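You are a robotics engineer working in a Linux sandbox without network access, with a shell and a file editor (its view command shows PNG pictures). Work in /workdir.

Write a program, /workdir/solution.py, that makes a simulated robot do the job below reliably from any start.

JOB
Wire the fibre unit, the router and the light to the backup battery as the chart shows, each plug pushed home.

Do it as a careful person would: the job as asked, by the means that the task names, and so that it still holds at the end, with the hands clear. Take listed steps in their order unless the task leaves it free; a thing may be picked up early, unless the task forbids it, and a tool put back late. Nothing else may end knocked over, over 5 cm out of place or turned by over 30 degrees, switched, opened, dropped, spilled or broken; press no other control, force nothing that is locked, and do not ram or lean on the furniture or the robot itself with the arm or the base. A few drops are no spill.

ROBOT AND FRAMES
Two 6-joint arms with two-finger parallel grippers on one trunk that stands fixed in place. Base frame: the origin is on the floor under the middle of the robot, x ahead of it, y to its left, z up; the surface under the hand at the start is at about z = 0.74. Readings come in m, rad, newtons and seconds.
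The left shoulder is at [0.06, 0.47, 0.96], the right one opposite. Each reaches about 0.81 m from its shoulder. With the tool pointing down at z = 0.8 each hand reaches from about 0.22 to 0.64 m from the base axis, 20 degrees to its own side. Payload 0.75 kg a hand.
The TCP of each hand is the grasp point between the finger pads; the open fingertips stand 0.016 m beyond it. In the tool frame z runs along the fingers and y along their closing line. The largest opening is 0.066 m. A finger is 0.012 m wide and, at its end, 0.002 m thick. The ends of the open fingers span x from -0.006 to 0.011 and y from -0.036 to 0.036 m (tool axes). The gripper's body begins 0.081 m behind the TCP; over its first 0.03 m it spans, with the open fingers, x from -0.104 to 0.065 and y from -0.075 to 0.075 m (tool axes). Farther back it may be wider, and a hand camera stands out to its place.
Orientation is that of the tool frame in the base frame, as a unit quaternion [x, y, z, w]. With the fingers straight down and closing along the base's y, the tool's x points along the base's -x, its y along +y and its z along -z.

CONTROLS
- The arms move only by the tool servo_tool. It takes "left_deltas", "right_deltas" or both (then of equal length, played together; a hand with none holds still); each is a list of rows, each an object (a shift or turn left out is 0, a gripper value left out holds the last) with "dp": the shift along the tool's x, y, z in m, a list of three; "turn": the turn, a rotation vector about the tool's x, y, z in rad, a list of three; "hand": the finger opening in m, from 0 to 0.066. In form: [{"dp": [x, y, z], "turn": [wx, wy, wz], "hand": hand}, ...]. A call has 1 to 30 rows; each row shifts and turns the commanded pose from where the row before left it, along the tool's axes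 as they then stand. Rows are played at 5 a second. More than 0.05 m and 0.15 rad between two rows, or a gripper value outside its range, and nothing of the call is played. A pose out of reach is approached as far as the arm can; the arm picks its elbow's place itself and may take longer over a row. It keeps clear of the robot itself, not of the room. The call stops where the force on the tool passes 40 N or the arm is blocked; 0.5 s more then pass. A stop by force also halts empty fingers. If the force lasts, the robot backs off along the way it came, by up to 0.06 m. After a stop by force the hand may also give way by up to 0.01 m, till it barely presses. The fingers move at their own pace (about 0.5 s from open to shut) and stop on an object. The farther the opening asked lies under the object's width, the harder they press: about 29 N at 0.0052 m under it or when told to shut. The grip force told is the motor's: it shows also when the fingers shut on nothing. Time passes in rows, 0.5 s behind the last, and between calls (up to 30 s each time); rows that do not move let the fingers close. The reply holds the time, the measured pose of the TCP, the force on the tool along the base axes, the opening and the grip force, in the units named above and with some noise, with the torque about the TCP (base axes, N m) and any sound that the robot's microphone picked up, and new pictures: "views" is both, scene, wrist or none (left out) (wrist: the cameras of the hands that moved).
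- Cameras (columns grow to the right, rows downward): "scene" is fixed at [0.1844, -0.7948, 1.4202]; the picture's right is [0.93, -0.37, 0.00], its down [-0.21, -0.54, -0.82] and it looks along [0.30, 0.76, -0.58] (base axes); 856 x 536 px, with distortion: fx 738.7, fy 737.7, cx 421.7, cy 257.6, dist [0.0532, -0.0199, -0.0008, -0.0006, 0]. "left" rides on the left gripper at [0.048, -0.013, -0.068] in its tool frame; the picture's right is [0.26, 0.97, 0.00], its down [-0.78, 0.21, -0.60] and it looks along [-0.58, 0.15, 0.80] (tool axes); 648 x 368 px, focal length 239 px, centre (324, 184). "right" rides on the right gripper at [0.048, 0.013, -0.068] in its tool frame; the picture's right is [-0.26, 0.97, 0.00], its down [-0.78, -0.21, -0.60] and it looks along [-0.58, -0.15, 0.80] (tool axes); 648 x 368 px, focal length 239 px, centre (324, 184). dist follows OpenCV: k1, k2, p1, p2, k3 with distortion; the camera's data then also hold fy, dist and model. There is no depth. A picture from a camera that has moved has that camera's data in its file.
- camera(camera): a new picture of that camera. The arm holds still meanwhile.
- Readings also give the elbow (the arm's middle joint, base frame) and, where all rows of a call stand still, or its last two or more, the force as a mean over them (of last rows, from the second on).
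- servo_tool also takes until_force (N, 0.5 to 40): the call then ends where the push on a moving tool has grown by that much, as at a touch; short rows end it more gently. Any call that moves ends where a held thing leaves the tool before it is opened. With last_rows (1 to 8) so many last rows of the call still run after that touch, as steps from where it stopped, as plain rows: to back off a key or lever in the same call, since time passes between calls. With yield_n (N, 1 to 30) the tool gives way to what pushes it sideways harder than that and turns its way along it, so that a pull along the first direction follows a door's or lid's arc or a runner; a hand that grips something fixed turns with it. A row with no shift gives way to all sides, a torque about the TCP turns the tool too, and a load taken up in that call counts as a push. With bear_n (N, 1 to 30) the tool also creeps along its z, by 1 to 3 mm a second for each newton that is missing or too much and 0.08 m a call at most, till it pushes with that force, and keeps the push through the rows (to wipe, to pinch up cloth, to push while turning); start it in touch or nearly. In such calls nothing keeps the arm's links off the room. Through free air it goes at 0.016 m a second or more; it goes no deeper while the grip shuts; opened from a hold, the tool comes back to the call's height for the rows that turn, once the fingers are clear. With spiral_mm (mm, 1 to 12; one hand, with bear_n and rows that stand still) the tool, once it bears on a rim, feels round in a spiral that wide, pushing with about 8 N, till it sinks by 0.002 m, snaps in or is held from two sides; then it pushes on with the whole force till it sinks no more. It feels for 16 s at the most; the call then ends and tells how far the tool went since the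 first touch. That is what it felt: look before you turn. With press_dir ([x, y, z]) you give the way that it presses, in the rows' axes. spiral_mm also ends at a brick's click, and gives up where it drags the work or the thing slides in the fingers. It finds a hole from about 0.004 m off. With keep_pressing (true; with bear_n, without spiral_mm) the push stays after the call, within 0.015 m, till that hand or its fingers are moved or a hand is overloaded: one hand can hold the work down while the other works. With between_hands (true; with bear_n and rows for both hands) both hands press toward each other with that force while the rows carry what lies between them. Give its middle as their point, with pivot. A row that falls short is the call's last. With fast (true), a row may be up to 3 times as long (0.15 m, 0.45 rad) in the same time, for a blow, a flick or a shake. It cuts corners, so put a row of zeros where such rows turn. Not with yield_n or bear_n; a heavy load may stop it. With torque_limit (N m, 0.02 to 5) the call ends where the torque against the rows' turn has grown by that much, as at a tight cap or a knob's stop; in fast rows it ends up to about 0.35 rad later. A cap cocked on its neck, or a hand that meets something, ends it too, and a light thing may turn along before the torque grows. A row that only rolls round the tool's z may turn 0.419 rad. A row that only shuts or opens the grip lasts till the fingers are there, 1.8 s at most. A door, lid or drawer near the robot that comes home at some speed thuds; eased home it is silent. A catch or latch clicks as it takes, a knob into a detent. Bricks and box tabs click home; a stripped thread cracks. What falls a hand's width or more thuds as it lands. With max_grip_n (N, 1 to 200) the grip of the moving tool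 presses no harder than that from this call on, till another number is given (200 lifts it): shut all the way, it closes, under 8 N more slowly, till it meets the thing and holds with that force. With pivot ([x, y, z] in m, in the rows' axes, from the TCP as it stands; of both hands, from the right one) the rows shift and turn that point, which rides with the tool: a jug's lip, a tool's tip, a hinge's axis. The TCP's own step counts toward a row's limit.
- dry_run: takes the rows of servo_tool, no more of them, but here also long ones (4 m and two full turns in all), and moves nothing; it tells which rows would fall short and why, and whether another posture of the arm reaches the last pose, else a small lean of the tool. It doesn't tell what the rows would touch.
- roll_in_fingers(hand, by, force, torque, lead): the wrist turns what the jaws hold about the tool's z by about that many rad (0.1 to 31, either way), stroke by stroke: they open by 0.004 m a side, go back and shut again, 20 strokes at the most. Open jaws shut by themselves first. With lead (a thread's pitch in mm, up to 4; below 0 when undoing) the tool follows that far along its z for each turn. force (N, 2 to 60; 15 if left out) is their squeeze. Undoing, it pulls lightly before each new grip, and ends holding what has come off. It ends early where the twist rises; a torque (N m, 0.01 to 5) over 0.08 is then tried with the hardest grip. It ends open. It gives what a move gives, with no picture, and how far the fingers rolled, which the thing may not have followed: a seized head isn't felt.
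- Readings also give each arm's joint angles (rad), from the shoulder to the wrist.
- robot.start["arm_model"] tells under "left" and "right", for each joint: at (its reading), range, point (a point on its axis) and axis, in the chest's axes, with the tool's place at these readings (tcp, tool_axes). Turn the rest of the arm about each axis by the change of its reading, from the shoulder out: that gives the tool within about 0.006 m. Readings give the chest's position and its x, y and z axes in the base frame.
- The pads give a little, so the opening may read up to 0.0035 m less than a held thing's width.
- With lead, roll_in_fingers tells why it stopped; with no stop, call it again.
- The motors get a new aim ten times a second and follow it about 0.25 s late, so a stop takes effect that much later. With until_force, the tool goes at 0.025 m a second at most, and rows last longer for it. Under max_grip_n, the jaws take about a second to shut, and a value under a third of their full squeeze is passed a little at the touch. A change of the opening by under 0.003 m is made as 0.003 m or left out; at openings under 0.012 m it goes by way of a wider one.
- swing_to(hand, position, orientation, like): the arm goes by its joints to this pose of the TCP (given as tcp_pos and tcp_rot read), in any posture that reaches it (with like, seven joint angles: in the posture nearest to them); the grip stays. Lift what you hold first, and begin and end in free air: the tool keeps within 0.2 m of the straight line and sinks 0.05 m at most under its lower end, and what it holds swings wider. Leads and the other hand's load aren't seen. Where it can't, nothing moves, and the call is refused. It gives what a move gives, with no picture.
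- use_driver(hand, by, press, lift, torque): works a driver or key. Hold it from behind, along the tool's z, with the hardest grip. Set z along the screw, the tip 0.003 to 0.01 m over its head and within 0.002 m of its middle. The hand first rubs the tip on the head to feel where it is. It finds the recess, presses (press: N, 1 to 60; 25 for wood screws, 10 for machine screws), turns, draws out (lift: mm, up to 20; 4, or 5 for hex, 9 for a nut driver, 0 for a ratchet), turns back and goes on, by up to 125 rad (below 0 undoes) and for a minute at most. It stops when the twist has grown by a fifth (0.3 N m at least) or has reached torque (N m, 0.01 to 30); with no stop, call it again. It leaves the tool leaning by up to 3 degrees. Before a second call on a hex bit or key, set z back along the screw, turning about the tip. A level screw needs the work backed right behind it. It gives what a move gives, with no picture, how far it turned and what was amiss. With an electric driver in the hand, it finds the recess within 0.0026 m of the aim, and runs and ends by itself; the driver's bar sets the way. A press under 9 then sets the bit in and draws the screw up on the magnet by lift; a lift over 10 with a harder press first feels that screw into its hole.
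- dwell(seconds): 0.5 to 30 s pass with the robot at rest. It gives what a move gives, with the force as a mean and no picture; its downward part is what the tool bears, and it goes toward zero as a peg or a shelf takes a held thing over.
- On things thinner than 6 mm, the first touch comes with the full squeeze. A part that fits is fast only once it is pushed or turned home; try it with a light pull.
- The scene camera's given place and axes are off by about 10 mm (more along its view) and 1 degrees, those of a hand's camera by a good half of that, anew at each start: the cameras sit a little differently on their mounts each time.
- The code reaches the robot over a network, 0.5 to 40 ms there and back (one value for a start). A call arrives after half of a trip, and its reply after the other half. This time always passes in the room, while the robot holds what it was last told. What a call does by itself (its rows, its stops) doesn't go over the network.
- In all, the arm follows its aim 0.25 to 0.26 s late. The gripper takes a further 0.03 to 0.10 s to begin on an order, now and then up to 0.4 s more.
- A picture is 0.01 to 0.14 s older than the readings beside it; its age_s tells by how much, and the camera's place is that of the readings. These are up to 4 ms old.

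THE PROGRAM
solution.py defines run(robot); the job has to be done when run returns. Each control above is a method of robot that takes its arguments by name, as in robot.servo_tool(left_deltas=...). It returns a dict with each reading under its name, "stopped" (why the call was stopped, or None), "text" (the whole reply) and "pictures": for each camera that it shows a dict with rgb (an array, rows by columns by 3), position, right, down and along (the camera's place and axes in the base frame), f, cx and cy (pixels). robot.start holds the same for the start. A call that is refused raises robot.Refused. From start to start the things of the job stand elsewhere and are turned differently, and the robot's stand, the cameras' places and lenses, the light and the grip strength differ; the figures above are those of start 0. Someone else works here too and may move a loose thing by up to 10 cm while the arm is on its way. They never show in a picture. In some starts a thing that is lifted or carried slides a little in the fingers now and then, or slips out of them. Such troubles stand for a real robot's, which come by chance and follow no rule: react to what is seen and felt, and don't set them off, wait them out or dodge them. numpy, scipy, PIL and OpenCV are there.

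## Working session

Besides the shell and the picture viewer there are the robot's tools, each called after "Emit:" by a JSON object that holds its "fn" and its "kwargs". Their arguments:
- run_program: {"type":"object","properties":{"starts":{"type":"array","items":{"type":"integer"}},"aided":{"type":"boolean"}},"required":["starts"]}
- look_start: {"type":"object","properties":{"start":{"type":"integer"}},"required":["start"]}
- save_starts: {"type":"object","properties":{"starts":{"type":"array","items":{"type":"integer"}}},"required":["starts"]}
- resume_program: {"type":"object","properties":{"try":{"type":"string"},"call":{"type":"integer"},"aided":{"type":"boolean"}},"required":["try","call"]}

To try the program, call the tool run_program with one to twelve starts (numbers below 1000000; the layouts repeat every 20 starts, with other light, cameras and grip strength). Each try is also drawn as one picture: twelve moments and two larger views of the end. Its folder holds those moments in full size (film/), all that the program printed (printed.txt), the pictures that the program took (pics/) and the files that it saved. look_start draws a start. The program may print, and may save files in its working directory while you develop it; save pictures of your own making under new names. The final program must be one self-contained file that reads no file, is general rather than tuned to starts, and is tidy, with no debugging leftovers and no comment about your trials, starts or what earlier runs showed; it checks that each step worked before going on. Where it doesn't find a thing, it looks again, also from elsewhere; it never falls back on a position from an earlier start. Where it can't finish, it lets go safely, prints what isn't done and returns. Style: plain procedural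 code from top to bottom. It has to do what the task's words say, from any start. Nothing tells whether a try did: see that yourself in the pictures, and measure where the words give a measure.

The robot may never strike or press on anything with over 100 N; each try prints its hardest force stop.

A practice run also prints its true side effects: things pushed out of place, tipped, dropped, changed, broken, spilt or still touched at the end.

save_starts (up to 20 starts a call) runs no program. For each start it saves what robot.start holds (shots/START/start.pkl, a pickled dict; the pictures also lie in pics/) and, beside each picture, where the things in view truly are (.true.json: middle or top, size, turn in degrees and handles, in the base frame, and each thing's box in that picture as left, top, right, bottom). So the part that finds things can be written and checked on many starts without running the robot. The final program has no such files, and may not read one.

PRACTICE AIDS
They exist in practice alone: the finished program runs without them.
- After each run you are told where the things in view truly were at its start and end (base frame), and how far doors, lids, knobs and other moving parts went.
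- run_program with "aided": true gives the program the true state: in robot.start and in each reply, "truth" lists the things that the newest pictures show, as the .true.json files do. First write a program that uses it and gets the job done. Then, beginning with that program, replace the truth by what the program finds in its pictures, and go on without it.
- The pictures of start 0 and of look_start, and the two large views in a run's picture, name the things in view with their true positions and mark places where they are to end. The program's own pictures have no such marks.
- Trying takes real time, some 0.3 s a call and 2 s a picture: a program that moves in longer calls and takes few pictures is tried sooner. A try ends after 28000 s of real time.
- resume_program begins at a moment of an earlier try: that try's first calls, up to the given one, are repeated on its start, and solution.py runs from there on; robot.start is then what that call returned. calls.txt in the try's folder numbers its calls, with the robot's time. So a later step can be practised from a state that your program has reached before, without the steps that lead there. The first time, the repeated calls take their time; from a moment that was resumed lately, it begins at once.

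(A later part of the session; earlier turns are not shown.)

```bash
cd /workdir; cat $(ls -d runs/* | tail -1)/out.txt | grep -v -e settled -e '^[0-9]* at ' -e '^[0-9]* row ' -e '^[0-9]* plug' | cut -c1-330
```

```text
6 mount True [ 50.9 -16.1 -65.4  75.   -0.1 -36.5]
28 down [-1.4 -0.4 -1.   0.2  0.1  0.1] [ 0.7 -1.5  9.1]
30 down [-1.2 -0.5 -1.   0.1 -0.   0.1] [-5.   7.5 16.5]
31 grip 0.0121 [  -6.    -1.1   18.6 -180.   -26.   180. ] [-6.7  7.7 16.8]
42 held True [-0.5  0.   0.2  0.3  0.8  0. ] 0.86
45 OFFSET (0, 0) [-12.8   0.   -0.7  -0.    0.1   0. ] [-9.   4.4  2.1]
46 push 0 [-11.6   0.   -0.4  -0.1   0.    0. ] [-6.8  4.3  2.5]
47 push 0 [-10.3   0.1  -0.2  -0.1  -0.1  -0. ] [-7.3  5.1  2.4]
48 push 0 [-8.2  0.4  0.5 -0.2 -0.1 -0. ] [-7.5  4.7  2.3]
49 push 0 [-7.5  0.1 -0.4 -0.   0.1  0. ] [-10.9   5.7   2.4]
50 push 4 [-6.5  0.2 -0.5  0.   0.1  0.1] [-12.2   1.2   4.1]
51 push 4 [-6.3  0.2 -0.5  0.  -0.   0.1] [-12.3   2.2   2.9]
52 push 8 [-5.   0.2 -0.6 -0.1  0.2  0.2] [-15.2   0.7   2.9]
53 push 8 [-4.7  0.3 -0.6 -0.1  0.3  0.2] [-17.4   4.7   1.9]
54 push 12 [-4.1  0.2 -0.7 -0.4  0.5  0.3] [-19.6   0.2   2.1]
55 push 16 [-3.  -0.  -0.7 -0.4  0.6  0.2] [-27.9   5.3   3.1]
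56 push 16 [-2.3  0.1 -0.7 -0.2  0.8  0.3] [-32.3   5.1   5.2]
57    > servo_tool {} {'heard': 'snap'}
57 push 20 [ 0.9 -0.  -0.9 -0.5  0.7  0.3] [-24.   -0.1   0.8]
58 push 12 [ 1.4  0.  -0.9 -0.4  1.   0.2] [-25.8   5.    5.3]
59 push 16 [ 1.4 -0.1 -1.  -0.4  1.2  0.1] [-30.9   5.5   4.9]
60 push 20 [ 1.6 -0.3 -1.3 -0.5  1.5 -0. ] [-36.6   4.9   6.1]
61    > servo_tool {} {'stopped': 'stopped in row 1 (left hand): the force on the tool passed its limit at 40 N (the readings are from after the stop); the commanded pose is now the measured one', 'stops so far': '1, the hardest at 40 N', 'stopped in row 1 (left hand)': 'the force on the tool passed its limit at 40 N (the readin
61 push 24 [ 1.5  0.3 -1.1 -0.3  1.7  0. ] [-3.6  0.7  7.2]
61 trace 1 0:-11.6 0:-10.3 0:-8.2 0:-7.5 4:-6.5 4:-6.3 8:-5.0 8:-4.7 12:-4.1 16:-3.0 16:-2.3 20:0.9 12:1.4 16:1.4 20:1.6 24:1.5 [ 1.5  0.3 -1.1 -0.3  1.7  0. ] [-3.6  0.7  7.2]
62    > servo_tool {} {'stops so far': '1, the hardest at 40 N'}
63    > servo_tool {} {'stops so far': '1, the hardest at 40 N'}
64    > servo_tool {} {'stops so far': '1, the hardest at 40 N'}
65    > servo_tool {} {'stops so far': '1, the hardest at 40 N'}
66    > servo_tool {} {'stops so far': '1, the hardest at 40 N'}
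67    > servo_tool {} {'stops so far': '1, the hardest at 40 N'}
68    > servo_tool {} {'heard': 'pop', 'stops so far': '1, the hardest at 40 N'}
69    > servo_tool {} {'stops so far': '1, the hardest at 40 N'}
69 trace -1 0:1.2 4:1.1 8:0.5 12:-1.0 12:-2.7 12:-13.5 4:-19.0 [-19.   -8.2  -4.9  -2.5   2.6  -0.3] [ 7.1 -3.2 -3.7]
70    > servo_tool {} {'stops so far': '1, the hardest at 40 N'}
71    > servo_tool {} {'stops so far': '1, the hardest at 40 N'}
72    > servo_tool {'views': 'wrist'} {'stops so far': '1, the hardest at 40 N'}
72 held True [-0.6  0.1  0.3  0.3  0.2  0.1] 0.84
73    > servo_tool {} {'stops so far': '1, the hardest at 40 N'}
74    > servo_tool {} {'stops so far': '1, the hardest at 40 N'}
75    > servo_tool {} {'stops so far': '1, the hardest at 40 N'}
75 OFFSET (0.0015, 0) [-12.5   0.5   0.   -0.4   0.2   0.1] [-7.4  4.4  2.6]
76    > servo_tool {} {'stops so far': '1, the hardest at 40 N'}
77    > servo_tool {} {'stops so far': '1, the hardest at 40 N'}
78    > servo_tool {} {'stops so far': '1, the hardest at 40 N'}
79    > servo_tool {} {'stops so far': '1, the hardest at 40 N'}
80    > servo_tool {} {'stops so far': '1, the hardest at 40 N'}
81    > servo_tool {} {'stops so far': '1, the hardest at 40 N'}
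82    > servo_tool {} {'stops so far': '1, the hardest at 40 N'}
83    > servo_tool {} {'stops so far': '1, the hardest at 40 N'}
84    > servo_tool {} {'stops so far': '1, the hardest at 40 N'}
85    > servo_tool {} {'heard': 'snap', 'stops so far': '1, the hardest at 40 N'}
86    > servo_tool {} {'stops so far': '1, the hardest at 40 N'}
87    > servo_tool {} {'stops so far': '1, the hardest at 40 N'}
88    > servo_tool {} {'stops so far': '1, the hardest at 40 N'}
89    > servo_tool {} {'stopped': 'stopped in row 1 (left hand): the force on the tool passed its limit at 40 N (the readings are from after the stop); the commanded pose is now the measured one', 'stops so far': '2, the hardest at 40 N', 'stopped in row 1 (left hand)': 'the force on the tool passed its limit at 40 N (the readin
89 trace 1 0:-10.3 0:-8.4 0:-8.2 4:-7.1 4:-6.8 8:-5.1 8:-4.0 8:-3.6 12:-2.8 16:1.2 8:1.6 12:1.8 16:1.9 20:1.7 [ 1.7  0.4 -1.5 -0.3  1.2  0.7] [-2.1  1.6  7. ]
90    > servo_tool {} {'stops so far': '2, the hardest at 40 N'}
91    > servo_tool {} {'stops so far': '2, the hardest at 40 N'}
92    > servo_tool {} {'stops so far': '2, the hardest at 40 N'}
93    > servo_tool {} {'stops so far': '2, the hardest at 40 N'}
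94    > servo_tool {} {'stops so far': '2, the hardest at 40 N'}
95    > servo_tool {} {'stops so far': '2, the hardest at 40 N'}
96    > servo_tool {} {'heard': 'pop', 'stops so far': '2, the hardest at 40 N'}
97    > servo_tool {} {'stops so far': '2, the hardest at 40 N'}
98    > servo_tool {} {'stops so far': '2, the hardest at 40 N'}
98 trace -1 0:1.4 4:1.4 8:1.2 12:-0.3 12:-2.1 12:-7.1 4:-14.4 0:-17.6 [-17.6  -5.6  -5.4  -0.7   1.8   0.5] [ 7.2 -3.7 -5. ]
99    > servo_tool {} {'stops so far': '2, the hardest at 40 N'}
100    > servo_tool {} {'stops so far': '2, the hardest at 40 N'}
101    > servo_tool {'views': 'wrist'} {'stops so far': '2, the hardest at 40 N'}
101 held True [-0.8  0.   0.5  0.3 -0.2  0.1] 0.9
102    > servo_tool {} {'stops so far': '2, the hardest at 40 N'}
103    > servo_tool {} {'stops so far': '2, the hardest at 40 N'}
104    > servo_tool {} {'stops so far': '2, the hardest at 40 N'}
104 OFFSET (0, 0.002) [-11.9   0.4   1.7   0.5  -0.2   0.1] [-6.1  5.1  2.3]
105    > servo_tool {} {'stops so far': '2, the hardest at 40 N'}
106    > servo_tool {} {'stops so far': '2, the hardest at 40 N'}
107    > servo_tool {} {'stops so far': '2, the hardest at 40 N'}
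108    > servo_tool {} {'stops so far': '2, the hardest at 40 N'}
109    > servo_tool {} {'stops so far': '2, the hardest at 40 N'}
110    > servo_tool {} {'stops so far': '2, the hardest at 40 N'}
111    > servo_tool {} {'stops so far': '2, the hardest at 40 N'}
112    > servo_tool {} {'stops so far': '2, the hardest at 40 N'}
113    > servo_tool {} {'stops so far': '2, the hardest at 40 N'}
114    > servo_tool {} {'heard': 'snap', 'stops so far': '2, the hardest at 40 N'}
115    > servo_tool {} {'stops so far': '2, the hardest at 40 N'}
116    > servo_tool {} {'stops so far': '2, the hardest at 40 N'}
117    > servo_tool {} {'stops so far': '2, the hardest at 40 N'}
118    > servo_tool {} {'stops so far': '2, the hardest at 40 N'}
119    > servo_tool {} {'stopped': 'stopped in row 1 (left hand): the force on the tool passed its limit at 40 N (the readings are from after the stop); the commanded pose is now the measured one', 'stops so far': '3, the hardest at 40 N', 'stopped in row 1 (left hand)': 'the force on the tool passed its limit at 40 N (the readi
119 trace 1 0:-10.1 0:-8.4 0:-7.4 0:-6.8 4:-6.3 8:-4.9 8:-4.1 12:-3.1 16:-2.7 20:0.8 12:1.8 12:1.9 16:2.0 20:2.0 24:1.8 [ 1.8  0.4 -1.  -0.1  2.3  0.8] [-3.1  1.6  6.1]
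120    > servo_tool {} {'stops so far': '3, the hardest at 40 N'}
121    > servo_tool {} {'stops so far': '3, the hardest at 40 N'}
122    > servo_tool {} {'stops so far': '3, the hardest at 40 N'}
123    > servo_tool {} {'stops so far': '3, the hardest at 40 N'}
124    > servo_tool {} {'stops so far': '3, the hardest at 40 N'}
125    > servo_tool {} {'stops so far': '3, the hardest at 40 N'}
126    > servo_tool {} {'heard': 'pop', 'stops so far': '3, the hardest at 40 N'}
127    > servo_tool {} {'stops so far': '3, the hardest at 40 N'}
128    > servo_tool {} {'stops so far': '3, the hardest at 40 N'}
128 trace -1 0:1.4 4:1.3 8:1.2 12:0.1 12:-0.6 16:-7.5 8:-18.5 0:-20.4 [-20.4  -4.4  -7.6  -2.4   3.7   0.8] [ 7.8 -5.3 -4.8]
129    > servo_tool {} {'stops so far': '3, the hardest at 40 N'}
130    > servo_tool {} {'stops so far': '3, the hardest at 40 N'}
131    > servo_tool {'views': 'wrist'} {'stops so far': '3, the hardest at 40 N'}
131 held True [-0.8  0.   0.1  0.3  0.7  0. ] 0.81
132    > servo_tool {} {'stops so far': '3, the hardest at 40 N'}
133    > servo_tool {} {'stops so far': '3, the hardest at 40 N'}
134    > servo_tool {} {'stops so far': '3, the hardest at 40 N'}
134 OFFSET (0, -0.0015) [-10.6   0.6  -0.5  -0.4  -0.4   0.3] [-7.   3.6  2.3]
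135    > servo_tool {} {'stops so far': '3, the hardest at 40 N'}
136    > servo_tool {} {'stops so far': '3, the hardest at 40 N'}
137    > servo_tool {} {'stops so far': '3, the hardest at 40 N'}
138    > servo_tool {} {'stops so far': '3, the hardest at 40 N'}
139    > servo_tool {} {'stops so far': '3, the hardest at 40 N'}
140    > servo_tool {} {'stops so far': '3, the hardest at 40 N'}
141    > servo_tool {} {'stops so far': '3, the hardest at 40 N'}
142    > servo_tool {} {'stops so far': '3, the hardest at 40 N'}
143    > servo_tool {} {'stops so far': '3, the hardest at 40 N'}
144    > servo_tool {} {'stops so far': '3, the hardest at 40 N'}
145    > servo_tool {} {'stops so far': '3, the hardest at 40 N'}
146    > servo_tool {} {'heard': 'snap', 'stops so far': '3, the hardest at 40 N'}
147    > servo_tool {} {'stops so far': '3, the hardest at 40 N'}
148    > servo_tool {} {'stops so far': '3, the hardest at 40 N'}
149    > servo_tool {} {'stopped': 'stopped in row 1 (left hand): the force on the tool passed its limit at 40 N (the readings are from after the stop); the commanded pose is now the measured one', 'stops so far': '4, the hardest at 40 N', 'stopped in row 1 (left hand)': 'the force on the tool passed its limit at 40 N (the readi
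149 trace 1 0:-8.9 0:-7.5 0:-6.2 0:-4.8 0:-4.6 4:-3.6 4:-3.3 8:-3.3 12:-3.1 16:-2.8 20:-0.4 20:1.7 20:1.8 24:2.0 28:1.9 [ 1.9  0.5 -1.   0.6  0.9  0.6] [-3.5  2.2  5.6]
150    > servo_tool {} {'stops so far': '4, the hardest at 40 N'}
151    > servo_tool {} {'stops so far': '4, the hardest at 40 N'}
152    > servo_tool {} {'stops so far': '4, the hardest at 40 N'}
153    > servo_tool {} {'stops so far': '4, the hardest at 40 N'}
154    > servo_tool {} {'stops so far': '4, the hardest at 40 N'}
155    > servo_tool {} {'stops so far': '4, the hardest at 40 N'}
156    > servo_tool {} {'heard': 'pop', 'stops so far': '4, the hardest at 40 N'}
157    > servo_tool {} {'stops so far': '4, the hardest at 40 N'}
157 trace -1 0:1.6 4:1.4 8:1.4 12:0.9 16:-1.4 16:-13.8 8:-22.8 [-22.8 -11.3  -6.5  -0.5   2.7   0.1] [ 7.1 -4.  -3.9]
158    > servo_tool {} {'stops so far': '4, the hardest at 40 N'}
159    > servo_tool {} {'stops so far': '4, the hardest at 40 N'}
160    > servo_tool {'views': 'wrist'} {'stops so far': '4, the hardest at 40 N'}
160 held True [-1.   0.2  0.5  0.6 -0.9  0. ] 0.97
161    > servo_tool {} {'stops so far': '4, the hardest at 40 N'}
162    > servo_tool {} {'stops so far': '4, the hardest at 40 N'}
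163    > servo_tool {} {'stops so far': '4, the hardest at 40 N'}
163 OFFSET (-0.003, 0) [-12.5  -2.1  -0.6  -0.    0.1   0.1] [-7.7  5.4  1.8]
164    > servo_tool {} {'stops so far': '4, the hardest at 40 N'}
165    > servo_tool {} {'stops so far': '4, the hardest at 40 N'}
166    > servo_tool {} {'stops so far': '4, the hardest at 40 N'}
167    > servo_tool {} {'stops so far': '4, the hardest at 40 N'}
168    > servo_tool {} {'stops so far': '4, the hardest at 40 N'}
169    > servo_tool {} {'stops so far': '4, the hardest at 40 N'}
170    > servo_tool {} {'stops so far': '4, the hardest at 40 N'}
171    > servo_tool {} {'stopped': 'stopped in row 1 (left hand): the force on the tool passed its limit at 40 N (the readings are from after the stop); the commanded pose is now the measured one', 'stops so far': '5, the hardest at 40 N', 'stopped in row 1 (left hand)': 'the force on the tool passed its limit at 40 N (the readi
171 trace 1 0:-10.1 0:-7.7 0:-7.8 4:-7.7 8:-7.7 12:-7.4 16:-7.3 20:-7.8 [-7.8 -4.7 -2.   1.6  1.6 -0.1] [-0.5 -1.1 -0.3]
172    > servo_tool {} {'stops so far': '5, the hardest at 40 N'}
173    > servo_tool {} {'stops so far': '5, the hardest at 40 N'}
174    > servo_tool {} {'stops so far': '5, the hardest at 40 N'}
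175    > servo_tool {} {'stops so far': '5, the hardest at 40 N'}
176    > servo_tool {} {'stops so far': '5, the hardest at 40 N'}
176 trace -1 0:-10.5 0:-12.5 0:-14.2 0:-16.6 [-16.6  -1.4  -8.6  -0.1   2.3   0.9] [ 7.8 -5.7 -5.1]
177    > servo_tool {} {'stops so far': '5, the hardest at 40 N'}
178    > servo_tool {} {'stops so far': '5, the hardest at 40 N'}
179    > servo_tool {'views': 'wrist'} {'stops so far': '5, the hardest at 40 N'}
179 held True [-1.2  0.2  0.5  0.9 -0.6 -0. ] 0.92
180    > servo_tool {} {'stops so far': '5, the hardest at 40 N'}
181    > servo_tool {} {'stops so far': '5, the hardest at 40 N'}
182    > servo_tool {} {'stops so far': '5, the hardest at 40 N'}
182 OFFSET (0, 0.0035) [-11.2   0.4   2.7  -0.1  -0.1   0.1] [-7.   4.7  1.4]
183    > servo_tool {} {'stops so far': '5, the hardest at 40 N'}
184    > servo_tool {} {'stops so far': '5, the hardest at 40 N'}
185    > servo_tool {} {'stops so far': '5, the hardest at 40 N'}
186    > servo_tool {} {'stops so far': '5, the hardest at 40 N'}
187    > servo_tool {} {'stops so far': '5, the hardest at 40 N'}
188    > servo_tool {} {'stops so far': '5, the hardest at 40 N'}
189    > servo_tool {} {'stops so far': '5, the hardest at 40 N'}
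190    > servo_tool {} {'stopped': 'stopped in row 1 (left hand): the force on the tool passed its limit at 40 N (the readings are from after the stop); the commanded pose is now the measured one', 'stops so far': '6, the hardest at 40 N', 'stopped in row 1 (left hand)': 'the force on the tool passed its limit at 40 N (the readi
190 trace 1 0:-9.5 0:-7.7 0:-7.9 4:-8.0 8:-7.7 12:-7.4 16:-7.3 20:-7.7 [-7.7 -2.1  2.2  0.2  2.1  0.4] [-0.4  0.3  0.2]
191    > servo_tool {} {'stops so far': '6, the hardest at 40 N'}
192    > servo_tool {} {'stops so far': '6, the hardest at 40 N'}
193    > servo_tool {} {'stops so far': '6, the hardest at 40 N'}
194    > servo_tool {} {'stops so far': '6, the hardest at 40 N'}
194 trace -1 0:-10.7 0:-13.4 0:-16.1 [-16.1   0.2  -4.8  -0.6   2.7   0.8] [ 8.5 -5.3 -5.4]
195    > servo_tool {} {'stops so far': '6, the hardest at 40 N'}
196    > servo_tool {} {'stops so far': '6, the hardest at 40 N'}
197    > servo_tool {'views': 'wrist'} {'stops so far': '6, the hardest at 40 N'}
197 held True [-1.2  0.1  0.6  0.6 -0.9  0. ] 0.95
198    > servo_tool {} {'stops so far': '6, the hardest at 40 N'}
199    > servo_tool {} {'stops so far': '6, the hardest at 40 N'}
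200    > servo_tool {} {'stops so far': '6, the hardest at 40 N'}
200 OFFSET (0, 0) [-12.6   0.4  -0.3   0.2   0.1  -0.1] [-6.4  4.1  2.6]
201    > servo_tool {'bear_n': 26, 'spiral_mm': 4, 'press_dir': [-0.891439324688863, 0.01125902905309065, 0.4530001817472539]} {'the left tool went since the first touch': [0.0041, 0.0002, 0.0025], 'stops so far': '6, the hardest at 40 N'}
< truncated lines 189-293 >
...0 push 24 [ 2.7 -0.4 -1.8  0.5  0.8 -0.3] [-4.  -0.8  8.3]
280 trace 1 0:-9.1 0:-7.3 0:-6.9 4:-5.5 4:-4.4 4:-4.3 8:-4.0 12:-2.3 12:-1.9 16:-0.6 16:1.9 16:2.7 20:2.8 24:2.7 [ 2.7 -0.4 -1.8  0.5  0.8 -0.3] [-4.  -0.8  8.3]
281    > servo_tool {} {'stops so far': '9, the hardest at 40 N'}
282    > servo_tool {} {'stops so far': '9, the hardest at 40 N'}
283    > servo_tool {} {'stops so far': '9, the hardest at 40 N'}
284    > servo_tool {} {'stops so far': '9, the hardest at 40 N'}
285    > servo_tool {} {'stops so far': '9, the hardest at 40 N'}
286    > servo_tool {} {'stops so far': '9, the hardest at 40 N'}
287    > servo_tool {} {'stops so far': '9, the hardest at 40 N'}
288    > servo_tool {} {'heard': 'pop', 'stops so far': '9, the hardest at 40 N'}
289    > servo_tool {} {'stops so far': '9, the hardest at 40 N'}
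289 trace -1 0:2.3 4:2.2 8:1.8 12:1.8 16:1.0 20:-3.1 12:-15.5 4:-19.7 [-19.7   3.6  -9.7  -0.4   1.9  -0.4] [ 6.9  2.3 -3.8]
290    > servo_tool {} {'stops so far': '9, the hardest at 40 N'}
291    > servo_tool {} {'stops so far': '9, the hardest at 40 N'}
292    > servo_tool {'views': 'wrist'} {'stops so far': '9, the hardest at 40 N'}
292 held True [ 0.6 -0.1 -0.4 -0.6 -0.  -0.1] 0.85
293    > servo_tool {} {'stops so far': '9, the hardest at 40 N'}
294    > servo_tool {} {'stops so far': '9, the hardest at 40 N'}
295    > servo_tool {} {'stops so far': '9, the hardest at 40 N'}
295 OFFSET (0.0015, 0) [-11.7   1.4   0.2   0.1   0.2   0.1] [-9.1 -3.6  1.7]
296    > servo_tool {} {'stops so far': '9, the hardest at 40 N'}
297    > servo_tool {} {'stops so far': '9, the hardest at 40 N'}
298    > servo_tool {} {'stops so far': '9, the hardest at 40 N'}
299    > servo_tool {} {'stops so far': '9, the hardest at 40 N'}
300    > servo_tool {} {'stops so far': '9, the hardest at 40 N'}
301    > servo_tool {} {'stops so far': '9, the hardest at 40 N'}
302    > servo_tool {} {'stops so far': '9, the hardest at 40 N'}
303    > servo_tool {} {'stops so far': '9, the hardest at 40 N'}
304    > servo_tool {} {'stops so far': '9, the hardest at 40 N'}
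305    > servo_tool {} {'stops so far': '9, the hardest at 40 N'}
306    > servo_tool {} {'heard': 'snap', 'stops so far': '9, the hardest at 40 N'}
307    > servo_tool {} {'stops so far': '9, the hardest at 40 N'}
308    > servo_tool {} {'stops so far': '9, the hardest at 40 N'}
309    > servo_tool {} {'stopped': 'stopped in row 1 (right hand): the force on the tool passed its limit at 40 N (the readings are from after the stop); the commanded pose is now the measured one', 'stops so far': '10, the hardest at 40 N', 'stopped in row 1 (right hand)': 'the force on the tool passed its limit at 40 N (the re
309 trace 1 0:-9.7 0:-8.2 0:-6.4 0:-6.1 4:-5.4 8:-4.2 8:-3.9 12:-2.3 12:-2.0 16:-0.9 16:1.9 16:2.6 20:2.9 24:2.6 [ 2.6 -0.2 -1.9  0.6  1.6 -0.1] [-5.3 -1.7  7.2]
310    > servo_tool {} {'stops so far': '10, the hardest at 40 N'}
311    > servo_tool {} {'stops so far': '10, the hardest at 40 N'}
312    > servo_tool {} {'stops so far': '10, the hardest at 40 N'}
313    > servo_tool {} {'stops so far': '10, the hardest at 40 N'}
314    > servo_tool {} {'stops so far': '10, the hardest at 40 N'}
315    > servo_tool {} {'stops so far': '10, the hardest at 40 N'}
316    > servo_tool {} {'heard': 'pop', 'stops so far': '10, the hardest at 40 N'}
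317    > servo_tool {} {'stops so far': '10, the hardest at 40 N'}
318    > servo_tool {} {'stops so far': '10, the hardest at 40 N'}
318 trace -1 0:2.3 4:2.2 8:2.0 12:1.9 16:-0.2 16:-4.7 8:-14.2 0:-15.6 [-15.6   1.5  -7.1   0.6   1.3  -0.3] [ 8.5  2.2 -3.4]
319    > servo_tool {} {'stops so far': '10, the hardest at 40 N'}
320    > servo_tool {} {'stops so far': '10, the hardest at 40 N'}
321    > servo_tool {'views': 'wrist'} {'stops so far': '10, the hardest at 40 N'}
321 held True [ 0.2 -0.1 -0.4 -0.5  0.2 -0.1] 0.83
322    > servo_tool {} {'stops so far': '10, the hardest at 40 N'}
323    > servo_tool {} {'stops so far': '10, the hardest at 40 N'}
324    > servo_tool {} {'stops so far': '10, the hardest at 40 N'}
324 OFFSET (0, 0.002) [-11.1   0.5   1.9  -0.    0.1   0.1] [-7.7 -3.9  2.7]
325    > servo_tool {} {'stops so far': '10, the hardest at 40 N'}
326    > servo_tool {} {'stops so far': '10, the hardest at 40 N'}
327    > servo_tool {} {'stops so far': '10, the hardest at 40 N'}
328    > servo_tool {} {'stops so far': '10, the hardest at 40 N'}
329    > servo_tool {} {'stops so far': '10, the hardest at 40 N'}
330    > servo_tool {} {'stops so far': '10, the hardest at 40 N'}
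331    > servo_tool {} {'stops so far': '10, the hardest at 40 N'}
332    > servo_tool {} {'stops so far': '10, the hardest at 40 N'}
333    > servo_tool {} {'stopped': 'stopped in row 1 (right hand): the force on the tool passed its limit at 40 N (the readings are from after the stop); the commanded pose is now the measured one', 'stops so far': '11, the hardest at 40 N', 'stopped in row 1 (right hand)': 'the force on the tool passed its limit at 40 N (the re
333 trace 1 0:-9.2 0:-7.7 0:-7.0 4:-6.2 8:-6.1 12:-6.0 16:-6.0 20:-5.9 24:-6.3 [-6.3  0.1  1.2  0.1  1.4 -0.7] [2.3 1.  1.2]
334    > servo_tool {} {'stops so far': '11, the hardest at 40 N'}
335    > servo_tool {} {'stops so far': '11, the hardest at 40 N'}
336    > servo_tool {} {'stops so far': '11, the hardest at 40 N'}
337    > servo_tool {} {'stops so far': '11, the hardest at 40 N'}
338    > servo_tool {} {'stops so far': '11, the hardest at 40 N'}
338 trace -1 0:-7.6 0:-8.3 4:-13.7 0:-15.7 [-15.7  -0.7  -4.8   0.5   2.   -1.1] [ 8.6  3.3 -5. ]
339    > servo_tool {} {'stops so far': '11, the hardest at 40 N'}
340    > servo_tool {} {'stops so far': '11, the hardest at 40 N'}
341    > servo_tool {'views': 'wrist'} {'stops so far': '11, the hardest at 40 N'}
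341 held True [-0.8  0.2  0.4 -0.1 -0.5 -0.1] 0.89
342    > servo_tool {} {'stops so far': '11, the hardest at 40 N'}
343    > servo_tool {} {'stops so far': '11, the hardest at 40 N'}
344    > servo_tool {} {'stops so far': '11, the hardest at 40 N'}
344 OFFSET (0, -0.0015) [-10.5   0.   -1.   -0.    0.1   0. ] [-3.7 -1.1  3.2]
345    > servo_tool {} {'stops so far': '11, the hardest at 40 N'}
346    > servo_tool {} {'stops so far': '11, the hardest at 40 N'}
347    > servo_tool {} {'stops so far': '11, the hardest at 40 N'}
348    > servo_tool {} {'stops so far': '11, the hardest at 40 N'}
349    > servo_tool {} {'stops so far': '11, the hardest at 40 N'}
350    > servo_tool {} {'stops so far': '11, the hardest at 40 N'}
351    > servo_tool {} {'stops so far': '11, the hardest at 40 N'}
352    > servo_tool {} {'stops so far': '11, the hardest at 40 N'}
353    > servo_tool {} {'stops so far': '11, the hardest at 40 N'}
354    > servo_tool {} {'stops so far': '11, the hardest at 40 N'}
355    > servo_tool {} {'stops so far': '11, the hardest at 40 N'}
356    > servo_tool {} {'heard': 'snap', 'stops so far': '11, the hardest at 40 N'}
357    > servo_tool {} {'stops so far': '11, the hardest at 40 N'}
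358    > servo_tool {} {'stopped': 'stopped in row 1 (right hand): the force on the tool passed its limit at 40 N (the readings are from after the stop); the commanded pose is now the measured one', 'stops so far': '12, the hardest at 40 N', 'stopped in row 1 (right hand)': 'the force on the tool passed its limit at 40 N (the re
358 trace 1 0:-9.3 0:-8.1 0:-7.8 4:-5.4 4:-4.3 4:-4.0 8:-3.2 12:-2.0 12:-1.9 16:-1.7 20:-0.6 20:1.9 20:2.8 24:2.8 [ 2.8 -0.5 -1.8  0.5  0.5 -0.3] [-5.8 -1.6  7.2]
359    > servo_tool {} {'stops so far': '12, the hardest at 40 N'}
360    > servo_tool {} {'stops so far': '12, the hardest at 40 N'}
361    > servo_tool {} {'stops so far': '12, the hardest at 40 N'}
362    > servo_tool {} {'stops so far': '12, the hardest at 40 N'}
363    > servo_tool {} {'stops so far': '12, the hardest at 40 N'}
364    > servo_tool {} {'stops so far': '12, the hardest at 40 N'}
365    > servo_tool {} {'heard': 'pop', 'stops so far': '12, the hardest at 40 N'}
366    > servo_tool {} {'stops so far': '12, the hardest at 40 N'}
366 trace -1 0:2.4 4:2.3 8:2.2 12:2.1 16:0.1 16:-13.7 8:-21.8 [-21.8   6.3  -9.2   0.5   1.4  -1.1] [ 7.1  3.4 -4.2]
367    > servo_tool {} {'stops so far': '12, the hardest at 40 N'}
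368    > servo_tool {} {'stops so far': '12, the hardest at 40 N'}
369    > servo_tool {'views': 'wrist'} {'stops so far': '12, the hardest at 40 N'}
369 held True [-1.   0.2  0.6 -0.3 -0.7 -0.1] 0.84
370    > servo_tool {} {'stops so far': '12, the hardest at 40 N'}
371    > servo_tool {} {'stops so far': '12, the hardest at 40 N'}
372    > servo_tool {} {'stops so far': '12, the hardest at 40 N'}
372 OFFSET (-0.003, 0) [-10.7  -3.7   0.1  -0.1  -0.1  -0.2] [-8.7 -3.9  3.2]
373    > servo_tool {} {'stops so far': '12, the hardest at 40 N'}
374    > servo_tool {} {'stops so far': '12, the hardest at 40 N'}
375    > servo_tool {} {'stops so far': '12, the hardest at 40 N'}
376    > servo_tool {} {'stops so far': '12, the hardest at 40 N'}
377    > servo_tool {} {'stops so far': '12, the hardest at 40 N'}
378    > servo_tool {} {'stops so far': '12, the hardest at 40 N'}
379    > servo_tool {} {'stops so far': '12, the hardest at 40 N'}
380    > servo_tool {} {'stops so far': '12, the hardest at 40 N'}
381    > servo_tool {} {'stopped': 'stopped in row 1 (right hand): the force on the tool passed its limit at 40 N (the readings are from after the stop); the commanded pose is now the measured one', 'stops so far': '13, the hardest at 40 N', 'stopped in row 1 (right hand)': 'the force on the tool passed its limit at 40 N (the re
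381 trace 1 0:-8.6 0:-6.4 0:-6.1 4:-6.1 8:-5.9 12:-5.8 16:-5.7 20:-5.9 24:-6.2 [-6.2 -3.1 -1.9 -1.2  2.3  0.5] [-0.7  0.3  0.9]
382    > servo_tool {} {'stops so far': '13, the hardest at 40 N'}
383    > servo_tool {} {'stops so far': '13, the hardest at 40 N'}
384    > servo_tool {} {'stops so far': '13, the hardest at 40 N'}
385    > servo_tool {} {'stops so far': '13, the hardest at 40 N'}
386    > servo_tool {} {'stops so far': '13, the hardest at 40 N'}
386 trace -1 0:-9.2 0:-11.2 0:-13.9 0:-17.3 [-17.3  -1.7  -9.9  -1.3   2.6   0.4] [ 9.6  3.5 -4.2]
387    > servo_tool {} {'stops so far': '13, the hardest at 40 N'}
388    > servo_tool {} {'stops so far': '13, the hardest at 40 N'}
389    > servo_tool {'views': 'wrist'} {'stops so far': '13, the hardest at 40 N'}
389 held True [ 0.1 -0.1 -0.6 -0.9  1.8 -0.1] 0.81
390    > servo_tool {} {'stops so far': '13, the hardest at 40 N'}
391    > servo_tool {} {'stops so far': '13, the hardest at 40 N'}
392    > servo_tool {} {'stops so far': '13, the hardest at 40 N'}
392 OFFSET (0, 0.0035) [-11.3  -1.5   3.2  -0.3   0.   -0.3] [-6.8 -3.   2.9]
393    > servo_tool {} {'stops so far': '13, the hardest at 40 N'}
394    > servo_tool {} {'stops so far': '13, the hardest at 40 N'}
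395    > servo_tool {} {'stops so far': '13, the hardest at 40 N'}
396    > servo_tool {} {'stops so far': '13, the hardest at 40 N'}
397    > servo_tool {} {'stops so far': '13, the hardest at 40 N'}
398    > servo_tool {} {'stops so far': '13, the hardest at 40 N'}
399    > servo_tool {} {'stops so far': '13, the hardest at 40 N'}
400    > servo_tool {} {'stops so far': '13, the hardest at 40 N'}
401    > servo_tool {} {'stops so far': '13, the hardest at 40 N'}
402    > servo_tool {} {'stopped': 'stopped in row 1 (right hand): the force on the tool passed its limit at 40 N (the readings are from after the stop); the commanded pose is now the measured one', 'stops so far': '14, the hardest at 40 N', 'stopped in row 1 (right hand)': 'the force on the tool passed its limit at 40 N (the re
402 trace 1 0:-9.7 0:-8.3 0:-6.2 0:-6.3 4:-6.2 8:-6.1 12:-6.0 16:-5.8 20:-5.6 24:-6.2 [-6.2  1.8  1.9  0.6  2.  -0.5] [1.4 1.4 0.8]
403    > servo_tool {} {'stops so far': '14, the hardest at 40 N'}
404    > servo_tool {} {'stops so far': '14, the hardest at 40 N'}
405    > servo_tool {} {'stops so far': '14, the hardest at 40 N'}
406    > servo_tool {} {'stops so far': '14, the hardest at 40 N'}
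406 trace -1 0:-7.1 4:-13.4 0:-16.3 [-16.3   1.8  -6.    1.    2.3  -0.7] [ 9.6  3.8 -4.9]
407    > servo_tool {} {'stops so far': '14, the hardest at 40 N'}
408    > servo_tool {} {'stops so far': '14, the hardest at 40 N'}
409    > servo_tool {'views': 'wrist'} {'stops so far': '14, the hardest at 40 N'}
409 held True [-1.2  0.2  0.6 -0.3 -0.6 -0.1] 0.86
410    > servo_tool {} {'stops so far': '14, the hardest at 40 N'}
411    > servo_tool {} {'stops so far': '14, the hardest at 40 N'}
412    > servo_tool {} {'stops so far': '14, the hardest at 40 N'}
412 OFFSET (0, 0) [-11.3  -0.4  -0.5  -0.3   0.1  -0.1] [-8.6 -4.   1.8]
413    > servo_tool {'bear_n': 26, 'spiral_mm': 4, 'press_dir': [-0.9573042638927322, 0.0006361284529199309, 0.28908154848310447]} {'stopped': 'stopped in row 5 (right hand): it sank and bears again, or is held from two sides; the commanded pose is now the measured one', 'the right tool went since the first touch': [0.0071, -0.0
413 spiral [ 2.7 -0.1 -1.9  0.5  2.9 -1.4] [-7.2 -3.   7.8] 8.0
414    > servo_tool {} {'stops so far': '14, the hardest at 40 N'}
415    > servo_tool {} {'stops so far': '14, the hardest at 40 N'}
416    > servo_tool {} {'stops so far': '14, the hardest at 40 N'}
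417    > servo_tool {} {'stops so far': '14, the hardest at 40 N'}
418    > servo_tool {} {'stops so far': '14, the hardest at 40 N'}
419    > servo_tool {} {'stops so far': '14, the hardest at 40 N'}
420    > servo_tool {} {'heard': 'pop', 'stops so far': '14, the hardest at 40 N'}
421    > servo_tool {} {'stops so far': '14, the hardest at 40 N'}
421 trace -1 0:2.3 4:2.3 8:2.1 12:2.0 16:0.7 16:-3.0 8:-13.1 0:-16.1 [-16.1   3.6  -8.8  -0.7   0.7  -0.6] [ 9.4  4.3 -5.2]
422    > servo_tool {} {'stops so far': '14, the hardest at 40 N'}
423    > servo_tool {} {'stops so far': '14, the hardest at 40 N'}
424    > servo_tool {'views': 'wrist'} {'stops so far': '14, the hardest at 40 N'}
424 held True [-0.9  0.1  0.3 -0.3 -0.4 -0.1] 0.87
425    > servo_tool {} {'stops so far': '14, the hardest at 40 N'}
426    > servo_tool {} {'stops so far': '14, the hardest at 40 N'}
427    > servo_tool {} {'stops so far': '14, the hardest at 40 N'}
427 OFFSET (0.003, 0.002) [-10.6   2.    2.    0.5  -0.3  -0.4] [-8.1 -3.9  1.3]
428    > servo_tool {'bear_n': 26, 'spiral_mm': 4, 'press_dir': [-0.9573042638927322, 0.0006361284529199309, 0.28908154848310447]} {'the right tool went since the first touch': [0.0014, 0.0016, 0.001], 'stops so far': '14, the hardest at 40 N'}
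428 spiral [-5.2  5.  -0.9  0.   2.6 -1.4] [-18.6  -6.4   0.6] 17.600000000000023
429    > servo_tool {} {'stops so far': '14, the hardest at 40 N'}
430    > servo_tool {} {'stops so far': '14, the hardest at 40 N'}
431    > servo_tool {'views': 'wrist'} {'stops so far': '14, the hardest at 40 N'}
431 seen [ 3.  -2.1  1.4 -0.1 -0.4 -0.1] 0.29100529099759237 0.058332227
432    > servo_tool {} {'stops so far': '14, the hardest at 40 N'}
432 real 582 cpu 11
```

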